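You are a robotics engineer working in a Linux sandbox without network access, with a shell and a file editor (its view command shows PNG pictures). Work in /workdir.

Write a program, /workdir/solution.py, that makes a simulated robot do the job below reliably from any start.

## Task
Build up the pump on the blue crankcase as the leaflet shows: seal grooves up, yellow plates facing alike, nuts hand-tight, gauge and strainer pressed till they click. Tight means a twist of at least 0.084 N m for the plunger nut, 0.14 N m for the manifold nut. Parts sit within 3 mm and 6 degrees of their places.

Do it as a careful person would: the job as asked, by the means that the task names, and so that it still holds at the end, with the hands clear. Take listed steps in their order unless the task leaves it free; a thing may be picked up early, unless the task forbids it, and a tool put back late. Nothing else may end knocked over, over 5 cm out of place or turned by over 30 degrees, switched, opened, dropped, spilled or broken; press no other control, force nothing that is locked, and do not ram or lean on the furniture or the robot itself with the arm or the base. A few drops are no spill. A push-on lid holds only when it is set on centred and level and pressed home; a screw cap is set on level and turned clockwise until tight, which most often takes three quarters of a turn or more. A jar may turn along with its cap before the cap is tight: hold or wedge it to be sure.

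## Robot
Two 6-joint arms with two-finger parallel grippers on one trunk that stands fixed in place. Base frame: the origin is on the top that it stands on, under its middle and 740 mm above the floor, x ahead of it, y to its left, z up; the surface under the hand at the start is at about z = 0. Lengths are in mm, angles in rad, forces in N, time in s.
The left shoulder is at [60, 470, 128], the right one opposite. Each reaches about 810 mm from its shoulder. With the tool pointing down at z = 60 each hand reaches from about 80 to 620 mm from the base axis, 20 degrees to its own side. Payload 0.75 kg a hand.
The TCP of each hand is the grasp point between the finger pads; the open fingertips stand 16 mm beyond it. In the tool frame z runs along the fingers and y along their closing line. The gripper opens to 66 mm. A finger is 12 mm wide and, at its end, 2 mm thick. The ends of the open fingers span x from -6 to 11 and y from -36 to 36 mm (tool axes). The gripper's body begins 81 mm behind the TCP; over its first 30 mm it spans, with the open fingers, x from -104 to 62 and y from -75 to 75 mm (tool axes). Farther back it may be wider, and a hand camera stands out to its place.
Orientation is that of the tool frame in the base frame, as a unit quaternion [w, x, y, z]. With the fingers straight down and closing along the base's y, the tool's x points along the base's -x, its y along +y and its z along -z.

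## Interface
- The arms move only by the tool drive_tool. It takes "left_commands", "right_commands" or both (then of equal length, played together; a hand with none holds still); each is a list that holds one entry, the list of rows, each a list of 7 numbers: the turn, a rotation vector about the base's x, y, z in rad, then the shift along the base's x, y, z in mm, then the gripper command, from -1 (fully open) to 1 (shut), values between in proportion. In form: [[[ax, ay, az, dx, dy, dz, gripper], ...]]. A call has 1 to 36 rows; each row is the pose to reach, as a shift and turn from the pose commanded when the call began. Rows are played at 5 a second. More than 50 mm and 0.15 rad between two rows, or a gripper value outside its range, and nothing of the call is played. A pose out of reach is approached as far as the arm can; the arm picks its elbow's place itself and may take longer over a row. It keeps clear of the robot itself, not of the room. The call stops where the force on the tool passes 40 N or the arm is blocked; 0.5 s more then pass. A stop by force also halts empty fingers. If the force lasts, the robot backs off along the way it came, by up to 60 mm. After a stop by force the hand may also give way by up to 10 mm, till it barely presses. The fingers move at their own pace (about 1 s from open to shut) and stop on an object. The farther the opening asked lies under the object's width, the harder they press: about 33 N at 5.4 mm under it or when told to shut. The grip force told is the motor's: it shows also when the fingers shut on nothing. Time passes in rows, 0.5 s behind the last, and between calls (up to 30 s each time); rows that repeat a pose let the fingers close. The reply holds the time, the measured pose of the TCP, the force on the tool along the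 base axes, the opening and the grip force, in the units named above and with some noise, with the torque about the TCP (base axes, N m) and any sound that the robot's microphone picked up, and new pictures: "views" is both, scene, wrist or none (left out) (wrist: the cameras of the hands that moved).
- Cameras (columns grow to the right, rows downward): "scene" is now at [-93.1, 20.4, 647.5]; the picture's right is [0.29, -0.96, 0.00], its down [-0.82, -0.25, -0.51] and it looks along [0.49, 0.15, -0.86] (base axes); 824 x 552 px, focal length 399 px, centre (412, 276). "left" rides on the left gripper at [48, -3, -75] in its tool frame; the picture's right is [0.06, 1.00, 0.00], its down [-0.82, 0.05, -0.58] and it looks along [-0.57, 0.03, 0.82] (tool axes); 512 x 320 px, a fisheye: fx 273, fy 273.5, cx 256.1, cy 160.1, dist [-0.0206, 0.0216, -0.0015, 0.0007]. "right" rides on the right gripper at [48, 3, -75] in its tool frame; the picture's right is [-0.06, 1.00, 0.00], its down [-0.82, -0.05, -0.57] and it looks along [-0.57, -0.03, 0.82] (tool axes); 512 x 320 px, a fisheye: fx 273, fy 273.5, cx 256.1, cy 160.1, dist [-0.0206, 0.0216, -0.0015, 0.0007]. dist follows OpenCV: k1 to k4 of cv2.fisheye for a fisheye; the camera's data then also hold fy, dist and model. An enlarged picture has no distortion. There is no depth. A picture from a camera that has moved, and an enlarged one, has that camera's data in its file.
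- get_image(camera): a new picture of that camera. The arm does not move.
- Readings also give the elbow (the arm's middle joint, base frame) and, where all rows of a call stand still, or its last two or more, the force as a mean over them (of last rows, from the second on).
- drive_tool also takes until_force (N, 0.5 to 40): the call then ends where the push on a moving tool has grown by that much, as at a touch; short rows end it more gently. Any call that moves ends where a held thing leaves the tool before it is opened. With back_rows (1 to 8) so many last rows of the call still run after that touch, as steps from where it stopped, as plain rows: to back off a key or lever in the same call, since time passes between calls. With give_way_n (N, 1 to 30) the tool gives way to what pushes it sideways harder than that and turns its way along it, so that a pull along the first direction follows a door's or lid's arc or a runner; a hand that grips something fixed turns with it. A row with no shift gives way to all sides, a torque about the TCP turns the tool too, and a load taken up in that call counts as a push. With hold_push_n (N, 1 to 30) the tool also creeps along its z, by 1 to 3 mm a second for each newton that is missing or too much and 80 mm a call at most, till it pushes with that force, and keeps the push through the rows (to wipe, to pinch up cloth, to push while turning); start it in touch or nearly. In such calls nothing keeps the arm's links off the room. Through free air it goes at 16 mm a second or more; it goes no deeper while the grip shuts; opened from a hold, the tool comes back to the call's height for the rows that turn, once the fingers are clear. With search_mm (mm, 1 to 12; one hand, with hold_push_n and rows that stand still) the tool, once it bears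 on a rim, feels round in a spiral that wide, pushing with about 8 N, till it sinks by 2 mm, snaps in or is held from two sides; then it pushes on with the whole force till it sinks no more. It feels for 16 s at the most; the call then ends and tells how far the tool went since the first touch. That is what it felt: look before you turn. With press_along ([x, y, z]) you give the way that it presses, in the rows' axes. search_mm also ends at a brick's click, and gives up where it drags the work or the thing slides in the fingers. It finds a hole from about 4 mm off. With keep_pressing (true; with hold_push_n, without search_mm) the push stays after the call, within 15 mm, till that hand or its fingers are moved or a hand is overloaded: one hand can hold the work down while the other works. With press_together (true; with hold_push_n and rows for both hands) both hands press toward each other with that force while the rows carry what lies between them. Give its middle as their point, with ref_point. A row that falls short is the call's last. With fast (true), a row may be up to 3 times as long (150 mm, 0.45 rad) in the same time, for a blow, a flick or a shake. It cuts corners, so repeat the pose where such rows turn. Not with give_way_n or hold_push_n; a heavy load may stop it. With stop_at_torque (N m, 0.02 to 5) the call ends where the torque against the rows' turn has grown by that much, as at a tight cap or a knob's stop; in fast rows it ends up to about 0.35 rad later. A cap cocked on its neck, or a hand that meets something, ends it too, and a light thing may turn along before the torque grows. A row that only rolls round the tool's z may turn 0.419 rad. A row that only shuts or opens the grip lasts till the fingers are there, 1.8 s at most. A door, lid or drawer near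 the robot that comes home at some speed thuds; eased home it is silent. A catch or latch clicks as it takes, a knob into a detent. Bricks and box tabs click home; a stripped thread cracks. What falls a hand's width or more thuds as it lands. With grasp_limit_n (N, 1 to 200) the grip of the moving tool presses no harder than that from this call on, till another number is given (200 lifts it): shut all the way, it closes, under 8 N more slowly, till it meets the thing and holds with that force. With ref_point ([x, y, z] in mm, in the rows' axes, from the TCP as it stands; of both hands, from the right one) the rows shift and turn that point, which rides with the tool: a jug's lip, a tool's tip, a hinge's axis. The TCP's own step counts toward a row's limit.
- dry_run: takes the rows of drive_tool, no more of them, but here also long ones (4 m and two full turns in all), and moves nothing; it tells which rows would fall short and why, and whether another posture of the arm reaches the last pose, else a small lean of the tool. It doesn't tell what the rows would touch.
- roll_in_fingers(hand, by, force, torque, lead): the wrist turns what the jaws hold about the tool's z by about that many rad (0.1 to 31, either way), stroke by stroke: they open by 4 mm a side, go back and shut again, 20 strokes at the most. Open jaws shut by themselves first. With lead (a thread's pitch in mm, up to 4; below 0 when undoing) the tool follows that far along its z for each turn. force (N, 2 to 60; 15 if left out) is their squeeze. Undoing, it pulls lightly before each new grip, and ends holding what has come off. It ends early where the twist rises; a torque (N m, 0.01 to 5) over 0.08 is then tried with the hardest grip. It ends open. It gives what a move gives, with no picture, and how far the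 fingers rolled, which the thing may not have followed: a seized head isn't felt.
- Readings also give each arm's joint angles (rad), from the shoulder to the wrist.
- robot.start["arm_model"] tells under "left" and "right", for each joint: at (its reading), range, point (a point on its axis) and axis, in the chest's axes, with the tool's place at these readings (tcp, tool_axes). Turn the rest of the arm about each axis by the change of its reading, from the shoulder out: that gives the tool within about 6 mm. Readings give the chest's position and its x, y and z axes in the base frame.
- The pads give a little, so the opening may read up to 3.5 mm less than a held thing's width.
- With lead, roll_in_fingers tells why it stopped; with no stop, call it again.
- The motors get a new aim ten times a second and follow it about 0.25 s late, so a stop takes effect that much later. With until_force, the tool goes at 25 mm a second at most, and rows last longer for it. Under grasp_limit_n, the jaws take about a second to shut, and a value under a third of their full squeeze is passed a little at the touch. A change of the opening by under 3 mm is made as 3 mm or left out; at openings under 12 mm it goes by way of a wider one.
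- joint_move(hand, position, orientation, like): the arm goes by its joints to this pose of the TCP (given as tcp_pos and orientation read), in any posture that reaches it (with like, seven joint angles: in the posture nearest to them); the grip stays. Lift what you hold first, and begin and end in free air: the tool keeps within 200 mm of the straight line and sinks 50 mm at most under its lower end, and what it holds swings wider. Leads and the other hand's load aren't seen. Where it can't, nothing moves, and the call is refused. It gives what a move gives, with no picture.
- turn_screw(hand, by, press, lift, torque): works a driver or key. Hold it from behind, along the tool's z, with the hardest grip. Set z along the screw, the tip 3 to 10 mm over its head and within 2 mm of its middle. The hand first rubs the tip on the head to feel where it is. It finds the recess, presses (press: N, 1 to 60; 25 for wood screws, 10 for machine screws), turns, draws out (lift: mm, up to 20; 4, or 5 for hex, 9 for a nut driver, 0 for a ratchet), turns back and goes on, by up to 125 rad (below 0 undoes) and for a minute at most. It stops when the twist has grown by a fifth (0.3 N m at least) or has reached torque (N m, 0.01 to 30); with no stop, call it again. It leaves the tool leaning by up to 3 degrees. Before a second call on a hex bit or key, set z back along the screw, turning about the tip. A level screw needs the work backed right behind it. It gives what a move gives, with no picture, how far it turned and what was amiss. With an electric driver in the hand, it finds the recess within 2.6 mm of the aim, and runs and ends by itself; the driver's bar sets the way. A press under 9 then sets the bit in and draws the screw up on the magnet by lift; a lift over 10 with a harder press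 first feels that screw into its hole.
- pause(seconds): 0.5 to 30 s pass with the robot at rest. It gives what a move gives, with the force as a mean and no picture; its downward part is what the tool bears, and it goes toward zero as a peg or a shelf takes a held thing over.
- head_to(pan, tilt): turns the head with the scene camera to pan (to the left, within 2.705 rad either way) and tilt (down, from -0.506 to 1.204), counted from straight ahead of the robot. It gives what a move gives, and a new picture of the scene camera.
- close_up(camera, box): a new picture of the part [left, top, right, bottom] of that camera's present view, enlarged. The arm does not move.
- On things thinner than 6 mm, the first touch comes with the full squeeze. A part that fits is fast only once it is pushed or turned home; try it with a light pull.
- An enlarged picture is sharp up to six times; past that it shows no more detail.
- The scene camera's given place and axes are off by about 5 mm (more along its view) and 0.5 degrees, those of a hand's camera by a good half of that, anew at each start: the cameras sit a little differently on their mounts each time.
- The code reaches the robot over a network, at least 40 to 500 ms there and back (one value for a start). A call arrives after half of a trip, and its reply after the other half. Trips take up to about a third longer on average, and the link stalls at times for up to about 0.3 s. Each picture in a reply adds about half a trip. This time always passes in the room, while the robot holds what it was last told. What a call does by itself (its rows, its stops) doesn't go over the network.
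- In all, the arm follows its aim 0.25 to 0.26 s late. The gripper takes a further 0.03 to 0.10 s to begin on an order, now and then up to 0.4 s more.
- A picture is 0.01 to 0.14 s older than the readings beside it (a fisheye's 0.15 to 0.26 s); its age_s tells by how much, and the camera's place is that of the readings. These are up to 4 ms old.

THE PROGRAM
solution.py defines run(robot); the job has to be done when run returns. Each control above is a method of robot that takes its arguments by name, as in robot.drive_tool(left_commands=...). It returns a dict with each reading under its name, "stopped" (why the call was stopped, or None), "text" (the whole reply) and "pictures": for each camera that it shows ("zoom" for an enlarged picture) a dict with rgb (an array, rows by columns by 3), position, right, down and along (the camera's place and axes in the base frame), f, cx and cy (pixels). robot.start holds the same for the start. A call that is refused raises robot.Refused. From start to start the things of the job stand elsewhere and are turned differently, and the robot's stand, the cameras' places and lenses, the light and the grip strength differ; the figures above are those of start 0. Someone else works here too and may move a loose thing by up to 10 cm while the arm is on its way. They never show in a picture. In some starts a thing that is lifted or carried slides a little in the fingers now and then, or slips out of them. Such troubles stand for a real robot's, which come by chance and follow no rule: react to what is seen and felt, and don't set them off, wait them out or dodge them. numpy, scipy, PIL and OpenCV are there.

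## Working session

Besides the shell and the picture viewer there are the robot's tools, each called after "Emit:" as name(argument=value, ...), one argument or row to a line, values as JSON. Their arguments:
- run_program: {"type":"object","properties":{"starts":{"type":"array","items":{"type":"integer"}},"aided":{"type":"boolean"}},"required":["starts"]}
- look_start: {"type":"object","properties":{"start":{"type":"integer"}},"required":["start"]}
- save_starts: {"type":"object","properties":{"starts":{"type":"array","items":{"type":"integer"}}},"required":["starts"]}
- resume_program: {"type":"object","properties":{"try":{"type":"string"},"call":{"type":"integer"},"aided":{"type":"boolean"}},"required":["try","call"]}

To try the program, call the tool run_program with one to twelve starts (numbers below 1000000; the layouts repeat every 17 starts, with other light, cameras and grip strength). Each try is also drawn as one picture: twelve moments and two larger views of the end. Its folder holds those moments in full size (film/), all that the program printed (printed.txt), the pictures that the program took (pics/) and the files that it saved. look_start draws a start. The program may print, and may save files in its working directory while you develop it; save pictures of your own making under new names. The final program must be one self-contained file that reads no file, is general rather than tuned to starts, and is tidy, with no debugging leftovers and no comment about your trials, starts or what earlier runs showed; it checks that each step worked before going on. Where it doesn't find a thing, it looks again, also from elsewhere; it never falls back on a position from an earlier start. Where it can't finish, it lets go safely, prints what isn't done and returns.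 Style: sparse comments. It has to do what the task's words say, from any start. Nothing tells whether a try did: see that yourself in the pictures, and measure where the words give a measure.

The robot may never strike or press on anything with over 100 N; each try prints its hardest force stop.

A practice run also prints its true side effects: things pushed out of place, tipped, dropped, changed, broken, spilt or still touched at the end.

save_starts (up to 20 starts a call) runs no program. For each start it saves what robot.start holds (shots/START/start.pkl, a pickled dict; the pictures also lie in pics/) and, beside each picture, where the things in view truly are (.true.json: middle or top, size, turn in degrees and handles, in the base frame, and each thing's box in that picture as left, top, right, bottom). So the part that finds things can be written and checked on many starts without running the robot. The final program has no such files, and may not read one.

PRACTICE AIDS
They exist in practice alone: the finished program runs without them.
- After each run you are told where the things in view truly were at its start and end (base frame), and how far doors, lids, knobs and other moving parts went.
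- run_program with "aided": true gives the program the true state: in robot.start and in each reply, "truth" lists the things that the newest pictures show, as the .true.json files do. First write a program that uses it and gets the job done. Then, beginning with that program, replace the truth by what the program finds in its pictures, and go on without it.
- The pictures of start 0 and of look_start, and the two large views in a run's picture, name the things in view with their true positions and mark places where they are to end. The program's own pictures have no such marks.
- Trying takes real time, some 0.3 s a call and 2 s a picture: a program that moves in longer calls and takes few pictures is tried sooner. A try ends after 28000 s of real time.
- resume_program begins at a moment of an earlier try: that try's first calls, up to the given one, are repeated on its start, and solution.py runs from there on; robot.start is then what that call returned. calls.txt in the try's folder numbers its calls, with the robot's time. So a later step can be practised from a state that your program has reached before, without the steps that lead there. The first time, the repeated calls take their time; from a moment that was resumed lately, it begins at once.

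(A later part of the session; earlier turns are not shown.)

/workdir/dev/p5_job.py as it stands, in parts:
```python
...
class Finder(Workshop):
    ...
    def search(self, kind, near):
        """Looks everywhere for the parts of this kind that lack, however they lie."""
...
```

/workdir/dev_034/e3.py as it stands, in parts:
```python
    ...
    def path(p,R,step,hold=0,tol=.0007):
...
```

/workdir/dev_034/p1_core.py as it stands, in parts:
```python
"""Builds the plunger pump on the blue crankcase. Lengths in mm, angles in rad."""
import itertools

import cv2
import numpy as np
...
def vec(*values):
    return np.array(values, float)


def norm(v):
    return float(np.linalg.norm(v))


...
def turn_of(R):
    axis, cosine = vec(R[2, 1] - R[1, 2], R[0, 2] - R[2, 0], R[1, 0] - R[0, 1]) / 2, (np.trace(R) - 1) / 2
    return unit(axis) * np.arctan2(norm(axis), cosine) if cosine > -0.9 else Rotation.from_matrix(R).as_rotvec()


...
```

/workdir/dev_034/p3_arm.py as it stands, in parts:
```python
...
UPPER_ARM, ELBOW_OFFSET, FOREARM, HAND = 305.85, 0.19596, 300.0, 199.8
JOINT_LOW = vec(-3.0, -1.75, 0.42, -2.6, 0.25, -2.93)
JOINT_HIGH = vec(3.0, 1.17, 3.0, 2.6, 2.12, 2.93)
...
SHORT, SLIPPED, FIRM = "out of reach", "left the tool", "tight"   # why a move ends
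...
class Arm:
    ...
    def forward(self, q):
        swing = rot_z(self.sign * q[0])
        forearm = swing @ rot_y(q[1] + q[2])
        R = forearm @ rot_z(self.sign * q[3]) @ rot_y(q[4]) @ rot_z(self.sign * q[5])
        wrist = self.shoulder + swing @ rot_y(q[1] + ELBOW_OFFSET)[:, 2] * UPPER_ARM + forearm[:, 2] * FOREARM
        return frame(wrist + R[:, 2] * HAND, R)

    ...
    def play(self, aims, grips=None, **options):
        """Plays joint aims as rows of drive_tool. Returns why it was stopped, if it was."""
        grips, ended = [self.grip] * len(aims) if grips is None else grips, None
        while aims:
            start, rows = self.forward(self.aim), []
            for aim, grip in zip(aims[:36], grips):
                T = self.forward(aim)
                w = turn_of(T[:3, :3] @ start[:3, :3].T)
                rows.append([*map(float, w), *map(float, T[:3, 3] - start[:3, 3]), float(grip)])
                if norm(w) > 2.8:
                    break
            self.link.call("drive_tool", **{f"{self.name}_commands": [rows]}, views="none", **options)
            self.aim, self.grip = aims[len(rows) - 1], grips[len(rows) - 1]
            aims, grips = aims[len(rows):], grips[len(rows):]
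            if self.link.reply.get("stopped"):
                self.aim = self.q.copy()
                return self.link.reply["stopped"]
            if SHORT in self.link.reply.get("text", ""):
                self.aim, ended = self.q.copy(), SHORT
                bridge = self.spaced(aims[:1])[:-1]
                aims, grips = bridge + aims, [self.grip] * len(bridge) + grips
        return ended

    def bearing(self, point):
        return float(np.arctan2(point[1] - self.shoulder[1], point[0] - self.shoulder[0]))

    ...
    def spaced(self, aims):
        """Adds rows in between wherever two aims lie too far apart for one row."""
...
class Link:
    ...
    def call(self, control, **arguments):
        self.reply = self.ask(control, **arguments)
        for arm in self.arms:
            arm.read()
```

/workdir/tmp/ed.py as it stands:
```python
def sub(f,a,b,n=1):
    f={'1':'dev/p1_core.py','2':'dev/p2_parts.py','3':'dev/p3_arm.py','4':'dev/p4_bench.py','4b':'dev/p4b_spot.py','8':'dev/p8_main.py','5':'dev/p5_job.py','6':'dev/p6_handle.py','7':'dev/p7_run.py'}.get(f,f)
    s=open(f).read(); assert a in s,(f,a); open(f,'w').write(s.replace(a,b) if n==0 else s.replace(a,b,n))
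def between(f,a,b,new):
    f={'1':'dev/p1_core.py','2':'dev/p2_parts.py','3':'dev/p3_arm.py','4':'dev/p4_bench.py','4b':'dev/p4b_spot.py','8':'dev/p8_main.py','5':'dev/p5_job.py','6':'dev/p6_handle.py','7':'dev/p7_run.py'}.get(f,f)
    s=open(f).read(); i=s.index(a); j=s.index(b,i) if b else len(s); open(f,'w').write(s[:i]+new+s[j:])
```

```bash
cd /workdir; cat dev/p6_handle.py
```

```text
# ---------------------------------------------------------------- planning a carry

GAP = 5.5          # between each open finger and the part
PAD_MIDDLE = 3.3   # along the tool's x
SPINS = np.arange(24) * np.pi / 12
# The leans of the grips that serve to set a part down, by its posture before and after.
TABLE_LEANS = {(1, 1): (0, 0.2, -0.2, 0.4, -0.4, -0.6, 0.6, 0.8, -0.8), 
               (0, 0): (-1.57, 1.57, -1.3, 1.85, -1.85, 1.3, -1.0, 2.15),
               (0, 1): (-0.7, -0.64, -0.76, -0.9), (1, 0): (-0.8, -0.65, -0.95), (-1, 0): (-2.3, -2.24, -2.38)}


def lowest_tip(T, width):
    return min(carry(T, finger_corners(width, side, FINGER[:1]))[:, 2].min() for side in (-1, 1))


def top_of(kind, pose):
    return carry(pose, kind.hull)[:, 2].max()


def resting(kind, spot, posture):
    """The poses in which a part can rest on a spot of the table."""
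    return spun(frame(spot * (1, 1, 0)), SPINS) if posture else lying_poses(kind, spot, len(SPINS))


class Plan:
    """A carry: the arm, its pose in the part's frame, and the part's poses before and after."""

    def __init__(self, part, arm, grip, lean, source, target, merit):
        self.part, self.kind, self.arm, self.grip, self.lean = part, part.kind, arm, grip, lean
        self.source, self.target, self.merit = source, target, merit
        self.seat = None
        self.held = None   # while the part is held: its pose in the tool's frame
        self.rest = None   # once the part is on its rod or in its hole: its pose
        self.clicked, self.twists = False, []

    @property
    def goal(self):
        return self.target @ inv(self.held)

    @property
    def high(self):
        return self.rest[2, 3] - self.target[2, 3]


class Planner(Finder):
    """Chooses arms, grips and places."""

    boldness = 0.0   # how much of the clearance may be missing

    def rate(self, arm, T, relief, width, rise, floor=0.0):
        """How good a pose is to work at, coming from rise above it. A stretched arm works badly."""
        above = shifted(T, rise * UP)
        margin = arm.margin(T) if T[2, 2] < -0.3 else 0
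        margin = min(margin, arm.margin(above) + 0.03) if margin > 0 else 0
        if margin < 0.05 - 0.003 * self.boldness or arm.joints(above)[2] < 0.76 - 0.02 * self.boldness:
            return -np.inf
        q, room = arm.joints(T), relief.room(arm, T, width, floor=floor)
        strain = np.maximum(0, vec(1.3 - q[2], abs(q[5]) - 2.2, abs(q[3]) - 1.2, 0.14 - margin)) @ (10, 3, 3, 40)
        return min(room, 6) + 0.2 * np.clip(room, 0, 14) - strain if room > -self.boldness else -np.inf

    def opening(self, kind):
        return min(WIDEST, kind.width + 2 * GAP - min(4, self.boldness))

    def grips(self, part, leans):
        """The tool's poses in the part's frame, each with its lean and its cost. A wide part on its side may be taken aslant."""
        kind, up = part.kind, part.pose[2, :3]
        hold = kind.hold if part.posture or kind in PLUGS else kind.height / 2
        for lean in leans:
            if part.posture:
                spins = [(spin, 0) for spin in ((-np.pi / 2, np.pi / 2) if kind is MANIFOLD else (0,))]
            else:
                spins = [(np.pi * (lean > 0) + roll, abs(roll)) for roll in (0, 0.35, -0.35)[:1 + 2 * (kind.width > 20)]]
            for spin, roll in spins:
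                grip = frame(hold * UP, facing(spin, lean)) @ frame(-vec(PAD_MIDDLE, 0, TIP - 3))
                if not roll:
                    grip = shifted(grip, up * max(0, 2.2 - lowest_tip(part.level_pose() @ grip, kind.width)))
                yield grip, lean, 9 * abs(abs(lean) - abs(leans[0])) + 20 * roll

    def best_source(self, arm, part, grip, relief, near=None):
        """The best of the poses that the part may be taken to have. A nut turns a little as the fingers close."""
        kind, rated = part.kind, []
        spins = SPINS if part.posture and kind is not MANIFOLD else SPINS[:1]
        for spin, pose in zip(spins, spun(part.level_pose(), spins)):
            askew = abs(wrap(spin, np.pi / 3)) * (kind.flats == 6)
            if askew < 0.3:
                T = pose @ grip
                merit = self.rate(arm, T, relief, self.opening(kind), 45) - 12 * askew
                rated.append((merit - (0 if near is None else 2 * np.abs(arm.joints(T) - near).max()), pose))
        return max(rated, key=lambda pair: pair[0])

    def plan(self, part, targets, leans, rise, floor=0.0):
        """The best way to take the part to one of these poses, or None."""
        relief, best = self.relief(part), None
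        for grip, lean, awkward in self.grips(part, leans):
            for arm in self.arms:
                cost = awkward + 20 * max(0, SURE + 0.1 - part.merit)
                cost += sum(2 + 3 * (other == lean) for by, other in part.failed if by is arm)
                if best and best.merit > 16.5 - cost:
                    continue
                merit, source = self.best_source(arm, part, grip, relief)
                if merit > -np.inf:
                    merits = [self.rate(arm, target @ grip, relief, part.kind.width + 9, rise, floor) for target in targets]
                    merit += max(merits) - cost
                    if merit > (best.merit if best else -np.inf):
                        best = Plan(part, arm, grip, lean, source, targets[np.argmax(merits)], merit)
        return best

    def plan_to_seat(self, part, seat):
        kind = part.kind
        if part.posture < 0 or kind.flats and not part.posture:
            return None
        leans = [lean for lean in (0, 0.2, -0.2, 0.4, -0.4, -0.6, 0.6, -0.8) if abs(lean) <= kind.lean]
        targets = spun(self.bench.pump @ seat.pose, [0] if kind is MANIFOLD else SPINS)
        plan = self.plan(part, targets, leans if part.posture else (-0.9, -0.75, -1.05, -1.2), seat.way + 12, seat.floor)
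        if plan:
            plan.seat = seat
        return plan

    def can_grip(self, part, leans, relief):
        return any(self.best_source(arm, part, grip, relief)[0] > -np.inf for grip, *_ in self.grips(part, leans) for arm in self.arms)

    def can_go_on(self, part, seat, relief):
        if part.posture or part.kind in PLUGS:
            return self.plan_to_seat(part, seat) is not None
        return self.can_grip(part, TABLE_LEANS[0, 1][:1], relief)

    def plan_to_table(self, part, seat, posture):
        """A carry to a free spot from which the part, resting in this posture, can go on toward its seat."""
        kind, relief, leans, tried = part.kind, self.relief(part), TABLE_LEANS[part.posture, posture], []
        if not self.can_grip(part, leans, relief):
            return None
        spots = [vec(x, y, 1) for x in range(120, 461, 15) for y in range(-240, 241, 15)]
        for spot in sorted(spots, key=lambda spot: np.hypot(spot[0] - 165, 0.5 * spot[1])):
            if len(tried) == 14 or any(norm(spot - other) < 40 for other in tried) or relief.clearance(spot[None]) < 30:
                continue
            targets = [pose for pose in resting(kind, spot, posture) if relief.clearance(carry(pose, kind.hull) * (1, 1, 0)) > 20]
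            tried += [spot] * bool(targets)
            if kind is MANIFOLD or not posture:
                targets = [pose for pose in targets[::2] if self.can_go_on(Part(kind, pose, instead=part), seat, relief)]
            elif targets and not self.can_go_on(Part(kind, targets[0], instead=part), seat, relief):
                continue
            plan = self.plan(part, targets, leans, 45) if targets else None
            if plan:
                return plan
        return None

    def next_carry(self, parts, seats):
        """To a seat if that can be, else to a better spot. A part that is upside down is first laid on its side."""
        best = None
        for seat, part in itertools.product(seats, parts):
            plan = self.plan_to_seat(part, seat)
            if plan and (best is None or plan.merit > best.merit):
                best = plan
            if best and best.merit > 11:
                break
        for part in parts:
            lying_serves = part.kind is STRAINER or part.kind is GAUGE and not part.posture
            for posture in (0,) if part.posture < 0 or lying_serves else (1,) if part.posture else (1, 0):
                best = best or self.plan_to_table(part, seats[0], posture)
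        return best

    def choose(self, kind):
        parts = sorted((part for part in self.parts if part.kind is kind), key=lambda part: len(part.failed))
        for self.boldness in (0, 3, 7, 12):
            best = self.next_carry(parts, [seat for seat in self.empty if seat.kind is kind])
            if best:
                say("PLAN", kind.name, best.part.middle, "->", best.seat.y if best.seat else best.target[:3, 3], best.arm.name, "lean", best.lean, "merit", best.merit, "bold", self.boldness, "t", self.link.reply["time"], clock())  #DBG
                return best
        raise Trouble(f"no {kind.name} can be gripped" if parts else f"no {kind.name} was found")


# ---------------------------------------------------------------- handling

# Leeways of a pose: level, in height, in tilt and in yaw.
ROUGH, NEAT, EXACT = vec(1.8, 3, 0.035, 0.05), vec(1.2, 0.8, 0.03, 0.04), vec(0.7, 1.5, 0.022, 0.05)


def measure(view, part, radius):
    """The fit of a part that rests on the table within radius of where it is thought to be."""
    kind, pose = part.kind, part.level_pose()
    up = np.abs(pose[2, :3])
    spread = np.r_[3 - up, 0.003 + 0.2 * up]
    turns = {0: (0,), 2: (0, 0.04, -0.04), 6: (0, 0.26, -0.26, 0.52)}[kind.flats] if part.posture else (0, 0.1, -0.1, 0.2, -0.2)
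    fit = view.locate(kind.shape, pose, radius, spread, turns, 0.8, UP)
    if fit.share > 0.8:
        return fit
    starts = [frame(T[:3, 3] + (x, y, 0), rot_z(angle) @ T[:3, :3])
              for T in (pose, fit.pose) for x in (-3, 0, 3) for y in (-3, 0, 3) for angle in turns[:3]]
    return max(fit, view.best_fit(kind.shape, starts, spread), key=lambda fit: fit.count)


def lies_reversed(view, kind, fit, other):
    """Whether other, the fit of the part turned end for end, is the true one. A seal's back is plain."""
    if kind not in GROOVES:
        return other.share > max(0.45, fit.share + 0.1) and other.count > fit.count
    facing_us = fit if carry(inv(fit.pose), view.eye)[2] > 0 else other
    circles = [carry(facing_us.pose, Shape().ring(r, kind.height).points) for r in np.linspace(*GROOVES[kind], 9)]
    shades = np.median(pick_up(view.image, view.project(circles)).mean(2), axis=1)
    say("  shades", (100 * shades).round())  #DBG
    return other.share > 0.33 and (shades.max() > 1.3 * shades.min()) == (facing_us is other)


class Handler(Planner):
    """Picks parts up and puts them down."""

    def see(self, arm, part, radius):
        """Measures a part on the table with the hand's camera, and which way round it lies if that is in doubt."""
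        kind = part.kind
        view = arm.look(part.middle, radius + 0.7 * kind.size)
        arm.mask_fingers(view)
        fit = measure(view, part, radius)
        keep("see", view, fit=fit.pose, share=fit.share, kind=kind.name, arm=arm.name, width=arm.width)  #DBG
        say("  see", kind.name, fit.pose[:3, 3], "moved", fit.pose[:3, 3] - part.pose[:3, 3], fit.share)  #DBG
        if kind is not MANIFOLD and (part.posture < 1 or kind in self.dropped) and part.reversals < 2:
            other = measure(view, Part(kind, fit.pose @ kind.end_for_end), radius)
            say("  reversed", fit.share, fit.count, "->", other.share, other.count)  #DBG
            if lies_reversed(view, kind, fit, other):
                part.pose, part.reversals = other.pose, part.reversals + 1
                raise Trouble(f"the {kind.name} lies the other way round")
        if fit.share < 0.33:
            self.parts.remove(part)
            self.missed.append(part)
            raise Trouble(f"the {kind.name} is not where it was")
        part.pose = fit.pose

    def holds(self, plan):
        return plan.held is not None and plan.arm.grip > 0.99 and -0.45 < plan.arm.width / plan.kind.width - 1 < 0.25

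    def check_grip(self, plan):
        if not self.holds(plan):
            raise Trouble(f"the {plan.kind.name} is not in the hand")

    def in_hand(self, plan):
        """Measures how the part sits between the fingers."""
        self.check_grip(plan)
        arm, kind, held = plan.arm, plan.kind, plan.held
        view = arm.look(carry(arm.tool() @ held, UP * kind.height / 2), 8 + 0.6 * kind.size)
        arm.mask_fingers(view)
        shape = kind.shape.squashed(min(1, (arm.width + 0.4) / kind.width)) if kind in (OIL_SEAL, WATER_SEAL) else kind.shape
        across = np.abs(held[1, :3])
        spread = np.r_[2 - 1.5 * across, 0.012 + 0.001 * kind.size * across]
        fit = view.best_fit(shape, [view.tool @ shifted(held, (x, 0, 0)) for x in (0, -1.5, 1.5, -3, 3, -5, 5)], spread)
        keep("held", view, fit=fit.pose, share=fit.share, kind=kind.name, arm=arm.name, width=arm.width, held=held)  #DBG
        say("  held", (inv(view.tool) @ fit.pose)[:3, 3], "change", nudge_of(inv(view.tool @ held) @ fit.pose) * (1, 1, 1, 57, 57, 57), fit.share, arm.width)  #DBG
        if fit.share > 0.35:
            plan.held = inv(view.tool) @ fit.pose

    def above(self, part, T, gap):
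        return shifted(T, UP * (top_of(part.kind, part.pose) + gap - lowest_tip(T, part.kind.width)))

    def pick(self, plan):
        """Takes the part off the table."""
        part, arm, kind = plan.part, plan.arm, plan.kind
        pad = carry(inv(plan.grip), UP * kind.hold)
        self.travel(arm, self.above(part, plan.source @ plan.grip, 25), self.opening(kind))
        for radius in (22, 6):
            self.see(arm, part, radius)
            merit, plan.source = self.best_source(arm, part, plan.grip, self.relief(part), arm.q)
            if merit == -np.inf:
                raise Trouble(f"there is no room to grip the {kind.name}")
            goal = plan.source @ plan.grip
            hover = self.above(part, goal, 7)
            if norm(arm.miss(goal, pad)[3:]) > 0.15:
                self.travel(arm, hover)
            elif radius > 6:
                arm.move(hover, pace=8, rest=2)
        arm.settle(hover, pad, ROUGH)
        arm.move(shifted(goal, UP), pace=4, rest=1)
        if not arm.settle(goal, pad, NEAT) and norm(arm.miss(goal, pad)[:3]) > 3:
            raise Trouble(f"the fingers do not get round the {kind.name}")
        held = inv(arm.tool()) @ plan.source
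        plan.held = shifted(held, (0, -held[1, 3], 0))
        self.parts.remove(part)
        arm.jaws(0, 2 if kind.squeeze > 8 else 4, grasp_limit_n=kind.squeeze)
        say("  shut", arm.width, arm.reading("gripper_force"), arm.miss(goal, pad)[:3], self.link.reply["time"])  #DBG
        self.check_grip(plan)
        arm.move(self.above(part, goal, 15), pace=8)
        self.check_grip(plan)

    def bring(self, plan, by):
        """Carries the held part till it is this far from its target, and measures how it is held."""
        self.travel(plan.arm, shifted(plan.goal, by), load=carry(plan.held, plan.kind.hull))
        self.in_hand(plan)

    def release(self, plan):
        plan.held = None
        plan.arm.jaws(min(WIDEST, plan.kind.width + 9), 2)

    def rise(self, arm, height):
        """Lifts the fingertips straight up to this height, as far as the arm can."""
        T = arm.tool()
        way = height - lowest_tip(T, arm.width)
        if way > 1:
            arm.move(arm.leant(shifted(T, way * UP), 0.0) if way > 45 else shifted(T, way * UP), pace=8, rest=2, free=False)

    def set_down(self, plan):
        """Puts the held part on the table."""
        part, arm = plan.part, plan.arm
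        self.bring(plan, 25 * UP)
        foot = plan.held[:3, 3]
        arm.move(shifted(plan.goal, 5 * UP), pace=5, rest=1)
        arm.settle(shifted(plan.goal, 4 * UP), foot, vec(3, 2, 0.015, 0.05))
        arm.lower(shifted(plan.goal, -3 * UP), foot, ROUGH)
        self.check_grip(plan)
        part.pose = arm.tool() @ plan.held
        part.pose[2, 3] = plan.target[2, 3]
        say("  down", part.pose[:3, 3], "target", plan.target[:3, 3])  #DBG
        self.parts.append(part)
        self.release(plan)
        self.rise(arm, top_of(plan.kind, part.pose) + 8)
```

```bash
cd /workdir; cat dev/p7_run.py dev/drop.py dev/dbg.py dev/mkdbg.sh dev/build.py
```

```text
# ---------------------------------------------------------------- fitting

PECKS = [(0, 0, 0)] * 2 + [(r * np.cos(a), r * np.sin(a), 0) for r in (1.0, 1.9) for a in r + np.arange(5) * 2.513]
PITCH, FACET = 1.25, np.pi / 3
TIGHT = {PLUNGER_NUT: 0.084, CAP_NUT: 0.14}   # N m
TWIST_DOUBT = 0.11
NUT_GRIP = frame(3 * UP, facing(0)) @ frame(-vec(PAD_MIDDLE, 0, TIP))


class Fitter(Handler):
    """Fits a held part to the pump."""

    def take_aim(self, plan):
        """Brings the part over its seat, and sets its target by the pump as this hand's camera sees it."""
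        arm, kind, over = plan.arm, plan.kind, (plan.seat.way + 10) * UP
        aside, relief = 0 * UP, self.relief()
        if kind is MANIFOLD:
            aside = max((self.bench.pump[:3, 0] * x for x in (-80, 80, -50, 50)), key=lambda by: norm(by) / 20
                        + self.rate(arm, shifted(plan.goal, over + by), relief, kind.width, 0))
        self.bring(plan, over + aside)
        view = arm.look(carry(arm.tool(), (15, 0, 60)) - 0.8 * aside, 120)
        for corners in solids(kind.shape, view.tool @ plan.held):
            view.cover(corners)
        pump = self.sight_pump(arm, view, 8, learn=kind is not MANIFOLD)
        if pump is not None:
            plan.target = pump @ inv(self.bench.pump) @ plan.target
        if kind is MANIFOLD:
            arm.move(shifted(plan.goal, over), pace=12, rest=1)

    def place(self, plan):
        """Puts the held part on its rod or into its hole, as far as it goes with ease, and opens the fingers."""
        arm, kind, seat = plan.arm, plan.kind, plan.seat
        if kind.flats == 6:
            lowest, highest = self.roll_range(arm, plan.target, kind)
            first_turn = min(highest - lowest, np.pi)
            plan.target = plan.target @ frame(R=rot_z((lowest + highest + first_turn) / 2))
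        self.take_aim(plan)
        leeway = vec(0.7, 1.5, 0.01, 0.007) if kind is MANIFOLD else EXACT
        for peck in PECKS:
            goal, foot = shifted(plan.goal, peck), plan.held[:3, 3]
            arm.settle(shifted(goal, (seat.way + 2) * UP), foot, leeway)
            left = arm.lower(shifted(goal, (seat.way - seat.bite) * UP), foot, leeway)
            say("  peck", peck, left, arm.width, self.link.reply["time"])  #DBG
            self.check_grip(plan)
            if left < 1.5 and (self.start_thread(plan, first_turn) if kind.flats == 6 else self.slide_home(plan, goal)):
                break
            arm.move(shifted(goal, (seat.way + 4) * UP), pace=4, rest=1, free=False)
            self.in_hand(plan)
        else:
            raise Trouble(f"the {kind.name} does not go on")
        self.release(plan)

    def slide_home(self, plan, goal):
        """Takes the part on down; presses plugs and the manifold. Returns False if a plug sticks in the mouth of its port."""
        arm, kind, foot, clicks = plan.arm, plan.kind, plan.held[:3, 3], self.link.clicks
        plan.rest = arm.tool() @ plan.held
        if plan.high > 10 and kind not in PLUGS:
            arm.move(shifted(goal, 5 * UP), pace=4, free=False)
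        arm.lower(shifted(goal, -2 * UP), foot, ROUGH)
        say("  home", -arm.miss(goal, foot)[2], arm.width, self.link.reply["time"])  #DBG
        for force in (14, 19) if kind in PLUGS else (10,) * (kind is MANIFOLD):
            if self.link.clicks == clicks and self.holds(plan):
                arm.press(force, foot)
                say("  pressed", -arm.miss(goal, foot)[2], arm.width)  #DBG
        plan.clicked, plan.rest = self.link.clicks > clicks, arm.tool() @ plan.held
        if kind in PLUGS and not plan.clicked and plan.high > 4:
            plan.rest = None
        return plan.rest is not None

    def inspect(self, plan, most=8.0):
        """Whether the hand's camera finds the part on its rod or in its hole, up to most above its seat."""
        arm, kind, seat = plan.arm, plan.kind, plan.seat
        pose, shape = frame(plan.target[:3, 3], self.bench.pump[:3, :3]), kind.shape
        if not kind.flats:
            shape = Shape().join(shape).join(self.pump_shape(), (0, -seat.y, -seat.z), edges=False)
        view = arm.look(carry(pose, UP * (kind.height + most) / 2), 12 + 0.6 * kind.size + most / 2)
        arm.mask_fingers(view)
        starts = [T for high in np.arange(0, most, 2.5) for T in spun(shifted(pose, high * UP), SPINS[:4 if kind.flats == 6 else 1])]
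        fit = view.best_fit(shape, starts, (0.4, 0.4, 3, 0.01, 0.01, 0.3 if kind.flats == 6 else 0.01))
        keep("seated", view, fit=fit.pose, share=fit.share, kind=kind.name, arm=arm.name, width=arm.width, seat=SEATS.index(seat), at=pose, filled=[SEATS.index(s) for s in self.filled])  #DBG
        say("  seated", carry(inv(pose), fit.pose[:3, 3]), fit.share, fit.count)  #DBG
        if fit.share > 0.5:
            plan.rest = fit.pose
        return fit.share > 0.5

    def tamp(self, plan, force):
        """Presses the part down with the fingertips, and feels how high it then sits."""
        arm, seat = plan.arm, plan.seat
        top = carry(plan.target, UP * plan.kind.height)
        tip, R = vec(PAD_MIDDLE, 0, TIP), arm.tool()[:3, :3]
        goal = frame(top, turn_onto(R[:, 2], -UP) @ R) @ frame(-tip)
        if self.rate(arm, goal, self.relief(), seat.span, 20, top[2]) == -np.inf:
            goal = frame(top, R) @ frame(-tip)
            goal = shifted(goal, UP * (top[2] - lowest_tip(goal, seat.span)))
        hover = shifted(goal, (max(0, plan.high) + 5) * UP)
        arm.move(hover, pace=5, rest=1, free=False)
        arm.settle(hover, tip, vec(1.2, 2, 0.02, 0.05))
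        arm.jaws(seat.span, 2)
        arm.lower(shifted(goal, -3 * UP), tip, NEAT * (1, 2, 0.7, 1))
        say("  before tamp", -arm.miss(goal, tip)[2], arm.width)  #DBG
        arm.press(force, tip)
        plan.rest = shifted(plan.target, -arm.miss(goal, tip)[2] * UP)
        say("  after tamp", plan.high, arm.width)  #DBG

    def withdraw(self, plan):
        self.release(plan)
        self.rise(plan.arm, max(plan.seat.entry, top_of(plan.kind, plan.rest)) + 8)

    def look_over(self, plan):
        """Takes the fingers off the part and looks for it, at its seat and then all along its way."""
        self.withdraw(plan)
        return self.inspect(plan) or self.inspect(plan, plan.seat.way + 6)

    def press_home(self, plan):
        """Presses seals home, plugs till they click, and other parts if they are not seen to be down."""
        kind, felt = plan.kind, np.inf
        for force in (0, 10, 16, 21):
            if force:
                clicks = self.link.clicks
                self.tamp(plan, force + 4 * (kind in PLUGS and force < 20))
                felt, plan.clicked = plan.high, plan.clicked or self.link.clicks > clicks
            seen = self.look_over(plan)
            down = seen and plan.high < (4 if kind is MANIFOLD else 2.2) or abs(felt) < 1.8 and not (seen and plan.high > 4)
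            if kind in PLUGS and plan.clicked or kind not in PLUGS and down and (force or kind not in GROOVES):
                return
            if not seen and felt < -3:
                plan.rest = None
                raise Trouble(f"the {kind.name} is not at its seat")
            if not seen and not force:
                plan.rest = shifted(plan.target, (max(0, plan.high) + 6) * UP)
        if kind not in PLUGS or not (seen and down):
            self.take_off(plan)
            raise Trouble(f"the {kind.name} does not go home")

    def take_off(self, plan):
        """Grips a part that is stuck on its way, so that it can be put back on the table."""
        arm, kind = plan.arm, plan.kind
        pose = shifted(plan.target, max(0, plan.high) * UP)
        goal, pad = pose @ plan.grip, carry(inv(plan.grip), UP * kind.hold)
        arm.move(shifted(goal, UP * max(3, -arm.miss(goal, pad)[2])), pace=8, rest=1, free=False)
        arm.lower(goal, pad, NEAT)
        arm.jaws(0, 3, grasp_limit_n=max(6, kind.squeeze))
        plan.held, plan.rest = inv(arm.tool()) @ pose, None

    # Nuts.

    def roll_range(self, arm, nut, kind):
        """The widest range of angles through which the open hand can roll round a nut."""
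        relief, posts, fingers = self.relief(), self.pump_shape(), finger_points(kind.width + 9, 1.5)
        angles = arm.sign * arm.joints(nut @ NUT_GRIP)[5] + np.arange(-2.7, 2.71, 0.06)
        rooms = []
        for T in (pose @ NUT_GRIP for pose in spun(nut, angles)):
            clear = arm.reaches(T) and relief.room(arm, T, kind.width + 9, floor=STUD_TOP + 4) > 3
            rooms.append(posts.clearance(carry(inv(self.bench.pump) @ shifted(T, -2.5 * UP), fingers)) if clear else -1)
        for least in (2.5, 1.5, 0):
            runs = [list(run) for free, run in itertools.groupby(range(len(angles)), lambda k: rooms[k] > least) if free]
            widest = max(runs, key=lambda run: len(run) - 0.05 * abs(np.mean(run) - len(angles) / 2), default=[])
            if len(widest) > 23:
                return angles[widest[0]], angles[widest[-1]]
        raise Trouble(f"there is no room to turn the {kind.name}")

    def roll_path(self, arm, nut, grip, first, last, step):
        angles = np.linspace(first, last, int(abs(last - first) / step) + 2)[1:]
        return [arm.joints(pose @ grip) for pose in spun(nut, angles)]

    def start_thread(self, plan, angle):
        """Gives the nut its first turn, and tries with a light pull whether the thread has taken."""
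        arm, foot = plan.arm, plan.held[:3, 3]
        nut, lead = shifted(plan.target, (plan.seat.way - plan.seat.bite - 0.5) * UP), arm.strain(3, foot)
        arm.play(arm.spaced([q + lead for q in self.roll_path(arm, nut, inv(plan.held), 0, -angle, 0.12)]))
        self.check_grip(plan)
        low, slack = arm.tool(), arm.q.copy()
        arm.play(arm.spaced([slack] + [slack + arm.strain(-force, foot) for force in (1, 2, 3, 4, 4)]))
        risen = arm.tool()[2, 3] - low[2, 3]
        say("  first turn", angle, "at", (low @ plan.held)[2, 3] - nut[2, 3], "pull", risen, arm.width, arm.reading("wrist_force"))  #DBG
        if risen > 4:
            return False
        plan.rest = frame(carry(low, foot), rot_z(yaw_of(low @ plan.held)))
        return True

    def turn_nut(self, plan, nut, first, last, feel):
        """Grips the nut and turns it. With feel, it ends where the twist has grown or the nut forces the fingers apart.

        Returns the angle reached and why it ended early."""
        arm = plan.arm
        if not feel:
            aims = [arm.aim] + arm.spaced(self.roll_path(arm, nut, NUT_GRIP, first, last, 0.12))
            stopped = arm.play(aims, [1.0] * len(aims))
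            plan.twists.append(arm.reading("wrist_torque")[2])
            return last, stopped
        arm.jaws(0)
        narrowest, angle = arm.width, first
        for ahead in np.linspace(first, last, int((first - last) / 0.3) + 2)[1:]:
            stopped, angle = arm.play(arm.spaced(self.roll_path(arm, nut, NUT_GRIP, angle, ahead, 0.1))), ahead
            plan.twists.append(arm.reading("wrist_torque")[2])
            say("      feel", round(angle, 2), plan.twists[-1], arm.width, arm.reading("gripper_force"), stopped and stopped[-50:-37], np.median(plan.twists))  #DBG
            if plan.twists[-1] - np.median(plan.twists) > TIGHT[plan.kind] + TWIST_DOUBT:
                return angle, FIRM
            if stopped or arm.width > narrowest + 0.5:
                return angle, stopped or SLIPPED
            narrowest = min(narrowest, arm.width)
        return angle, None

    def screw_down(self, plan):
        """Turns the nut till the twist is well over what is asked, or till it forces the fingers apart thrice running."""
        arm, kind, home = plan.arm, plan.kind, plan.target
        lowest, highest = self.roll_range(arm, home, kind)
        span = FACET * np.clip((highest - lowest) // FACET, 1, 3)
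        end = max(lowest, (lowest + highest - span) / 2)
        left, flats, foot = plan.high, yaw_of(inv(home) @ plan.rest), inv(NUT_GRIP)[:3, 3]
        slips, since = 0, np.inf
        say("  range", lowest, highest, "left", left)  #DBG
        for stroke in range(70):
            first = flats + FACET * np.floor((min(highest, end + span + FACET / 2) + 1e-6 - flats) / FACET)
            nut, now = shifted(home, max(0, left) * UP), arm.sign * (arm.joints(home @ NUT_GRIP)[5] - arm.q[5])
            above = shifted(nut, UP * max(0, -arm.miss(nut @ NUT_GRIP, foot)[2] - 2))
            arm.follow(self.roll_path(arm, above, NUT_GRIP, now, first, 0.125), 1, True, kind.width + 9.5)
            arm.settle(nut @ frame(R=rot_z(first)) @ NUT_GRIP, foot, vec(1.6, 1.4, 0.03, 0.08))
            if stroke % 4 == 1 and left > 1 and self.inspect(plan, plan.seat.way):
                left = plan.high - 1
            feel = slips or left < 0.4 + PITCH * (first - end) / (2 * np.pi)
            last, stopped = self.turn_nut(plan, nut, first, max(lowest, min(end, first - 1.2)) if feel else end, feel)
            left, since = left - PITCH * (first - last) / (2 * np.pi), since + first - last
            say("  stroke", stroke, round(first, 2), round(last, 2), "left", round(left, 2), stopped and stopped[-13:], arm.width, arm.miss(nut @ frame(R=rot_z(last)) @ NUT_GRIP, foot)[:3], self.link.reply["time"])  #DBG
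            flats = last + (0.25 if stopped else FACET / 2 * (arm.width > 0.945 * kind.width + 0.9))
            if stopped == FIRM:
                return
            if stopped and SLIPPED not in stopped or arm.width < 0.75 * kind.width and not stopped:
                raise Trouble(f"the {kind.name} could not be turned")
            if stopped:
                slips, since = slips * (since < 1.8) + 1, 0
            slips *= since < 1.8
            if slips == 3:
                return
        raise Trouble(f"the {kind.name} does not come tight")

    def tighten(self, plan):
        for _ in range(3):
            self.screw_down(plan)
            self.withdraw(plan)
            if not self.inspect(plan, plan.seat.way):
                raise Trouble(f"the {plan.kind.name} is not on its thread")
            if plan.high < 1.8:
                return
        if plan.high > 3:
            raise Trouble(f"the {plan.kind.name} does not go home")


# drop test harness
TRUTH=[None]
_keep=keep
def keep(tag,view,**kw): _keep(tag,view,truth=TRUTH[0],victim=VICTIM[0],**kw)
VICTIM=[None]; FUSE=[None]
_ask=Link.ask
def ask(self,control,**a):
    r=_ask(self,control,**a)
    if control in('close_up','get_image'): TRUTH[0]=r.get('truth')
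    return r
Link.ask=ask
_play=Arm.play
def play(self,aims,grips=None,**o):
    if FUSE[0] is not None and self.grip>.99 and grips is None:
        if FUSE[0]<len(aims):
            n=FUSE[0]; FUSE[0]=None; a=(aims+aims[-1:]*3)[:n+3]; w=self.width
            _play(self,a,[1.0]*n+[grip_for(min(66,w+12))]*3); _play(self,[a[-1]]*3,[1.0]*3)
            say('INJECTED drop at',self.tool()[:3,3]); return 'stopped: the held thing left the tool'
        FUSE[0]-=len(aims)
    return _play(self,aims,grips,**o)
Arm.play=play
Assembly.note=note
OTHERS=[]
_nc=Assembly.next_carry
def next_carry(self,parts,seats): return _nc(self,[p for p in parts if p not in OTHERS],seats[:1])
Assembly.next_carry=next_carry
class Enough(Exception): pass
_bring=Assembly.bring; ARMED=[None]
def bring(self,plan,by):
    if ARMED[0] is not None:
        r=self.route(plan.arm,shifted(plan.goal,by),plan.arm.width,carry(plan.held,plan.kind.hull))
        n=len([q for a,b in zip([plan.arm.tool()]+r,r) for q in plan.arm.path(a,b,32.)])
        FUSE[0]=int(ARMED[0]*n); ARMED[0]=None
    _bring(self,plan,by)
    if plan.seat and plan.kind.flats==6: raise Enough
Assembly.bring=bring
def drops(robot):
    job=Assembly(robot); job.survey(); job.surveyed=True
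    start=int(re.search(r'start(\d+)',os.getcwd()).group(1)); rng=np.random.default_rng(start); rod=start%3
    order=[rod,3+rod,6+rod,9+rod,12+rod,15,18,19,16]
    if start in MODES: order=MODES[start]; job.empty=list(SEATS)
    for k in order:
        seat=SEATS[k]; kind=seat.kind; VICTIM[0]=kind.name; mine=[p for p in job.parts if p.kind is kind]
        job.empty=[seat]+[s for s in SEATS if s.kind is kind and s is not seat][:len(mine)-1]; OTHERS[:]=[]
        if not mine: continue
        try: victim=job.choose(kind).part
        except Trouble as t: say('RESULT',kind.name,'cannot start',t); continue
        OTHERS[:]=[p for p in mine if p is not victim]; ARMED[0]=None if kind is MANIFOLD or start in MODES else rng.uniform(0,.9)
        job.searches=0; why=[]; t0=job.link.reply['time']; res='FAILED'
        for n in range(9):
            try:
                job.step()
                if seat in job.filled: res='placed'; break
            except Enough: res='brought'; break
            except Trouble as t:
                say('TROUBLE',t,job.link.reply['time'],clock()); why.append(str(t)[-28:])
                if job.searches>=2 and 'gripped' in str(t) or 'found' in str(t) or why[-2:]==[why[-1]]*2 and 'gripped' in str(t): break
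        say('RESULT',kind.name,res,round(job.link.reply['time']-t0),why); ARMED[0]=FUSE[0]=None
        if job.under_way:
            try: job.free_hand(job.under_way)
            except Trouble as t: say('cleanup',t)
            job.under_way=None
        job.lost_near=None
    job.leave()
def run(robot):
    r=Counting(robot)
    try: drops(r)
    except SystemExit: pass
    except Exception: say(traceback.format_exc()); print(traceback.format_exc()[-1500:])
    say('END calls',r.n,clock())
    print(' '.join(l.split('[')[0][7:].strip()+';' for l in open('say.txt') if l.startswith(('RESULT','WALL'))))


import pickle, time, os, re, traceback
np.set_printoptions(precision=2, suppress=True, linewidth=200)
T0=time.time(); LIMIT=float(@LIMIT@)
MODES=@MODES@
def clock(): return '[wall %d cpu %d]'%(time.time()-T0,time.process_time())
def say(*a):
    with open('say.txt','a') as f: print(*[round(float(x),3) if isinstance(x,(float,np.floating)) else x for x in a],file=f)
NKEPT=[0]
def keep(tag,view,**kw):
    with open('log.pkl','ab') as f: pickle.dump(dict(tag=tag,jpg=cv2.imencode('.jpg',view.rgb,[1,95])[1],f=view.f,centre=view.centre,pose=view.pose,q=getattr(view,'q',None),tool=getattr(view,'tool',None),**kw),f)
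    if tag not in('note',): say('      #%d %s'%(NKEPT[0],tag))
    NKEPT[0]+=1
def probe_nut(job,plan,left):
    if not PROBE[0]: return
    rest=plan.rest
    ok=job.inspect(plan,plan.seat.way); say('  PROBE left',left,'seen',plan.high if ok else None); plan.rest=rest
PROBE=[False]
class Counting:
    def __init__(s,robot): s._r=robot; s.start=robot.start; s.n=0
    def __getattr__(s,k):
        if k.startswith('__'): raise AttributeError(k)
        f=getattr(s._r,k)
        if k=='Refused': return f
        def g(**kw):
            if time.time()-T0>LIMIT: say('WALL CLOCK GUARD'); raise SystemExit('wall clock guard')
            s.n+=1; r=f(**kw)
            if r.get('stopped'): say('  STOPPED',s.n,k,r['stopped'])
            odd=[l for l in r.get('text','').split('\n') if l.strip() and not l.startswith(('time','left_','right_','chest','head','left joints','right joints','stopped','stops so far'))]
            if odd and k not in('close_up','get_image','head_to'): say('  TEXT',s.n,k,odd)
            return r
        return g
_survey=Assembly.survey
def survey(self):
    _survey(self)
    m=re.search(r'start(\d+)',os.getcwd()); mode=MODES.get(int(m.group(1))) if m else None
    say('cwd',os.getcwd(),'mode',mode)
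    if mode and "drops" not in globals(): self.empty=[SEATS[k] for k in mode]; PROBE[0]=True
Assembly.survey=survey
_note=Assembly.note
def note(self,view,kinds,tumbled):
    others=[p for p in self.parts if not any(s.kind is p.kind for s in self.empty)]
    _note(self,view,kinds,tumbled); self.parts+=[p for p in others if p not in self.parts]
if MODES: Assembly.note=note
_run=run
def run(robot):
    r=Counting(robot)
    try: _run(r)
    except SystemExit: pass
    except Exception: say(traceback.format_exc()); print(traceback.format_exc()[-1500:])
    import resource; say('END calls',r.n,clock(),'MB',resource.getrusage(0).ru_maxrss//1024)
    print(''.join(l for l in open('say.txt') if l.startswith(('TROUBLE','END','WALL')))[-900:])
#!/bin/bash
# usage: dev/mkdbg.sh LIMIT 'MODES' [extra files]
cd /workdir; L=$1; M=$2; shift; shift
sed -e "s/@LIMIT@/$L/" -e "s/@MODES@/$M/" dev/dbg.py > tmp/dbg_now.py
python dev/build.py tmp/dbg_now.py "$@"
import sys,re
# usage: build.py [final] [extra files...]
args=sys.argv[1:]; final='final' in args; extra=[a for a in args if a!='final']
parts=['dev/p1_core.py','dev/p2_parts.py','dev/p3_arm.py']
import os
for f in ('dev/p4_bench.py','dev/p4b_spot.py','dev/p5_job.py','dev/p6_handle.py','dev/p7_run.py','dev/p8_main.py'):
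    if os.path.exists(f): parts.append(f)
src=''.join(open(f).read() for f in parts+extra)
if final: src=''.join(l for l in src.splitlines(True) if not l.rstrip().endswith('#DBG'))
compile(src,'solution.py','exec')
open('solution.py','w').write(src); print(len(src.splitlines()),'lines')
```

```bash
cd /workdir; ls runs | tail -30; grep -h "TEXT" runs/034_*/say.txt | grep -v "heard" | cut -c1-420 | head -20; cat tmp/ed.py
```

```text
031_start2
031_start3
031_start5
031_start6
031_start7
032_start0
032_start10
032_start11
032_start12
032_start13
032_start14
032_start15
032_start16
032_start4
032_start7
032_start8
032_start9
033_start0
034_start17
034_start18
034_start19
034_start20
034_start21
034_start22
034_start23
034_start24
034_start25
034_start26
034_start27
034_start31
  TEXT 570 drive_tool ['left hand out of reach, approached as far as the arm can: row 5 (row 5: the arm is stretched; short by 3.0 mm and 0.035 rad)']
  TEXT 1411 drive_tool ['left hand out of reach, approached as far as the arm can: row 11 (row 11: the arm is stretched; short by 4.0 mm and 0.0 rad)']
  TEXT 1011 drive_tool ['right hand out of reach, approached as far as the arm can: row 32 (row 32: the arm is stretched; short by 11.0 mm and 0.14 rad)']
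def sub(f,a,b,n=1):
    f={'1':'dev/p1_core.py','2':'dev/p2_parts.py','3':'dev/p3_arm.py','4':'dev/p4_bench.py','4b':'dev/p4b_spot.py','8':'dev/p8_main.py','5':'dev/p5_job.py','6':'dev/p6_handle.py','7':'dev/p7_run.py'}.get(f,f)
    s=open(f).read(); assert a in s,(f,a); open(f,'w').write(s.replace(a,b) if n==0 else s.replace(a,b,n))
def between(f,a,b,new):
    f={'1':'dev/p1_core.py','2':'dev/p2_parts.py','3':'dev/p3_arm.py','4':'dev/p4_bench.py','4b':'dev/p4b_spot.py','8':'dev/p8_main.py','5':'dev/p5_job.py','6':'dev/p6_handle.py','7':'dev/p7_run.py'}.get(f,f)
    s=open(f).read(); i=s.index(a); j=s.index(b,i) if b else len(s); open(f,'w').write(s[:i]+new+s[j:])
```

```bash
cd /workdir; grep -B3 -A5 "out of reach" runs/034_*/say.txt | cut -c1-260; grep -h "out of reach" runs/03[12]_*/say.txt | cut -c1-260 | head -20; head -3 runs/034_start20/calls.txt | cut -c1-300
```

```text
runs/034_start20/say.txt-  seated [-0.11  0.08  1.68] 0.865 104.686
runs/034_start20/say.txt-DONE plunger nut 0.0 high 1.684 t 1094.0 [wall 753 cpu 74]
runs/034_start20/say.txt-PLAN plunger nut [415.55  31.83   6.3 ] -> 42.0 left lean 0 merit 11.962 bold 0 t 1094.0 [wall 755 cpu 75]
runs/034_start20/say.txt:  TEXT 570 drive_tool ['left hand out of reach, approached as far as the arm can: row 5 (row 5: the arm is stretched; short by 3.0 mm and 0.035 rad)']
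runs/034_start20/say.txt-TROUBLE the left arm falls short 1105.7 [wall 759 cpu 75]
runs/034_start20/say.txt-PLAN plunger nut [415.55  31.83   6.3 ] -> 42.0 left lean 0 merit 6.962 bold 0 t 1108.6 [wall 761 cpu 76]
runs/034_start20/say.txt-      #78 see
runs/034_start20/say.txt-  see plunger nut [414.32  31.41  -0.75] moved [-1.24 -0.43 -0.75] 0.781
runs/034_start20/say.txt-      #79 see
--
runs/034_start20/say.txt-    settled 0 [ -0.19  -1.3    0.75  -1.63  -0.24 -35.1 ]
runs/034_start20/say.txt-    settled 1 [ 0.43 -0.25 -0.09  4.09  3.14  1.2 ]
runs/034_start20/say.txt-  shut 39.0 32.1 [ 1.49 -0.14  0.68] 2673.6
runs/034_start20/say.txt:  TEXT 1411 drive_tool ['left hand out of reach, approached as far as the arm can: row 11 (row 11: the arm is stretched; short by 4.0 mm and 0.0 rad)']
runs/034_start20/say.txt-      #157 held
runs/034_start20/say.txt-  held [ 4.59  0.02 48.09] change [-1.01  0.02  0.01  0.4   0.12  0.  ] 0.914 39.0
runs/034_start20/say.txt-      #158 pump
runs/034_start20/say.txt-  pump [-0.17  0.19  0.62  0.15  0.   -0.02] 0.947 81.477
runs/034_start20/say.txt-    settled 3 [ -0.4   -0.6   -0.75  -3.57 -10.26   1.75]
--
runs/034_start31/say.txt-    settled 0 [ 1.34  1.02 -1.42  8.44 -2.4   1.32]
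runs/034_start31/say.txt-    settled 1 [ 0.07  1.02  0.08 -8.51 11.52  3.91]
runs/034_start31/say.txt-  shut 38.0 32.8 [-0.33  0.83  0.56] 2207.1
runs/034_start31/say.txt:  TEXT 1011 drive_tool ['right hand out of reach, approached as far as the arm can: row 32 (row 32: the arm is stretched; short by 11.0 mm and 0.14 rad)']
runs/034_start31/say.txt-      #133 held
runs/034_start31/say.txt-  held [ 4.17 -0.29 46.99] change [ 0.29 -0.11 -0.07 -0.13  0.23  0.05] 0.976 38.0
runs/034_start31/say.txt-    settled 2 [ 0.72  2.78 -1.24  3.21  2.46 -4.65]
runs/034_start31/say.txt-    lower [-0.23 -1.73 -6.25] [-1.1, -7.7, -4.2]
runs/034_start31/say.txt-    lower [ 0.07 -0.6  -4.34] [-1.1, -7.4, -5.1]
  TEXT 108 drive_tool ['right hand out of reach, approached as far as the arm can: row 36 (row 36: the arm is stretched; short by 4.0 mm and 0.017 rad)']
  TEXT 156 drive_tool ['right hand out of reach, approached as far as the arm can: row 1 (row 1: the arm is stretched; short by 9.0 mm and 0.017 rad)']
  TEXT 185 drive_tool ['right hand out of reach, approached as far as the arm can: row 1 (row 1: the arm is stretched; short by 7.0 mm and 0.017 rad)']
  TEXT 193 drive_tool ['right hand out of reach, approached as far as the arm can: row 1 (row 1: the arm is stretched; short by 5.0 mm and 0.017 rad)']
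  TEXT 46 drive_tool ['right hand out of reach, approached as far as the arm can: row 21 (row 21: the arm is stretched; short by 5.0 mm and 0.035 rad)']
  TEXT 955 drive_tool ['right hand out of reach, approached as far as the arm can: row 13 (row 13: the arm is stretched; short by 8.0 mm and 0.0 rad)']
  TEXT 956 drive_tool ['left hand out of reach, approached as far as the arm can: row 19 (row 19: the arm would meet the other arm; short by 6.0 mm and 0.0 rad)']
  TEXT 959 drive_tool ['left hand out of reach, approached as far as the arm can: row 3 (row 3: the arm would meet the other arm; short by 15.0 mm and 0.035 rad)']
  TEXT 961 drive_tool ['left hand out of reach, approached as far as the arm can: row 1 (row 1: the arm would meet the other arm; short by 6.0 mm and 0.017 rad)']
  TEXT 966 drive_tool ['left hand out of reach, approached as far as the arm can: row 5 (row 5: the arm would meet the other arm; short by 3.0 mm and 0.052 rad)']
  TEXT 968 drive_tool ['left hand out of reach, approached as far as the arm can: row 1 (row 1: the arm would meet the other arm; short by 5.0 mm and 0.035 rad)']
  TEXT 970 drive_tool ['left hand out of reach, approached as far as the arm can: row 1 (row 1: the arm would meet the other arm; short by 5.0 mm and 0.035 rad)']
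  TEXT 974 drive_tool ['left hand out of reach, approached as far as the arm can: row 1 (row 1: the arm would meet the other arm; short by 13.0 mm and 0.017 rad)']
  TEXT 976 drive_tool ['left hand out of reach, approached as far as the arm can: row 1 (row 1: the arm would meet the other arm; short by 9.0 mm and 0.035 rad)']
  TEXT 978 drive_tool ['left hand out of reach, approached as far as the arm can: row 1 (row 1: the arm would meet the other arm; short by 11.0 mm and 0.035 rad)']
  TEXT 982 drive_tool ['left hand out of reach, approached as far as the arm can: row 1 (row 1: the arm would meet the other arm; short by 3.0 mm and 0.0 rad)']
  TEXT 984 drive_tool ['left hand out of reach, approached as far as the arm can: row 6 (row 6: the arm would meet the other arm; short by 3.0 mm and 0.035 rad)']
  TEXT 986 drive_tool ['left hand out of reach, approached as far as the arm can: row 4 (row 4: the arm would meet the other arm; short by 9.0 mm and 0.035 rad)']
  TEXT 989 drive_tool ['left hand out of reach, approached as far as the arm can: row 3 (row 3: the arm would meet the other arm; short by 5.0 mm and 0.0 rad)']
  TEXT 990 drive_tool ['left hand out of reach, approached as far as the arm can: row 2 (row 2: the arm would meet the other arm; short by 4.0 mm and 0.0 rad)']
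1 3.4 s drive_tool
2 7.5 s drive_tool
3 8.7 s head_to
```

```bash
cd /workdir; sed -n 566,574p runs/034_start20/calls.txt; echo; sed -n 1408,1414p runs/034_start20/calls.txt; echo; sed -n 1008,1014p runs/034_start31/calls.txt
```

```text
566 1092.3 s drive_tool
567 1094.0 s drive_tool
568 1094.1 s close_up
569 1103.9 s drive_tool
570 1105.7 s drive_tool
571 1107.0 s drive_tool
572 1108.6 s drive_tool
573 1112.4 s drive_tool
574 1112.5 s close_up

1408 2671.5 s drive_tool
1409 2673.6 s drive_tool
1410 2675.0 s drive_tool
1411 2678.7 s drive_tool
1412 2684.1 s drive_tool
1413 2690.2 s drive_tool
1414 2690.3 s close_up

1008 2205.2 s drive_tool
1009 2207.1 s drive_tool
1010 2209.1 s drive_tool
1011 2217.7 s drive_tool
1012 2223.8 s drive_tool
1013 2224.3 s close_up
1014 2227.1 s drive_tool
```

```bash
cd /workdir; cat > tmp/e.py <<'EOF'
import sys; sys.path.insert(0,'tmp')
from ed import *
sub('1','import itertools\n','import itertools\nimport re\n')
sub('3','vec(-3.0, -1.75, 0.42,','vec(-3.0, -1.75, 0.5,')
between('3','        grips, ended = [self.grip]','    def bearing',
'''        grips, shortfalls = [self.grip] * len(aims) if grips is None else grips, 0
        while aims and shortfalls < 8:
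            start, rows = self.forward(self.aim), []
            for aim, grip in zip(aims[:36], grips):
                T = self.forward(aim)
                w = turn_of(T[:3, :3] @ start[:3, :3].T)
                rows.append([*map(float, w), *map(float, T[:3, 3] - start[:3, 3]), float(grip)])
                if norm(w) > 2.8:
                    break
            self.link.call("drive_tool", **{f"{self.name}_commands": [rows]}, views="none", **options)
            short = re.search(SHORT + r".*?row (\\d+)", self.link.reply.get("text", ""))
            played = int(np.clip(int(short[1]), 1, len(rows))) if short else len(rows)
            self.aim, self.grip = aims[played - 1], grips[played - 1]
            aims, grips = aims[played:], grips[played:]
            if self.link.reply.get("stopped"):
                self.aim = self.q.copy()
                return self.link.reply["stopped"]
            if short:
                self.aim, shortfalls = self.q.copy(), shortfalls + 1
                bridge = self.spaced(aims[:1])[:-1]
                aims, grips = bridge + aims, [self.grip] * len(bridge) + grips
        return SHORT if shortfalls else None

''')
EOF
python tmp/e.py; dev/mkdbg.sh 2400 '{36:[9,10,11]}' dev/drop.py
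```

```text
2169 lines
```

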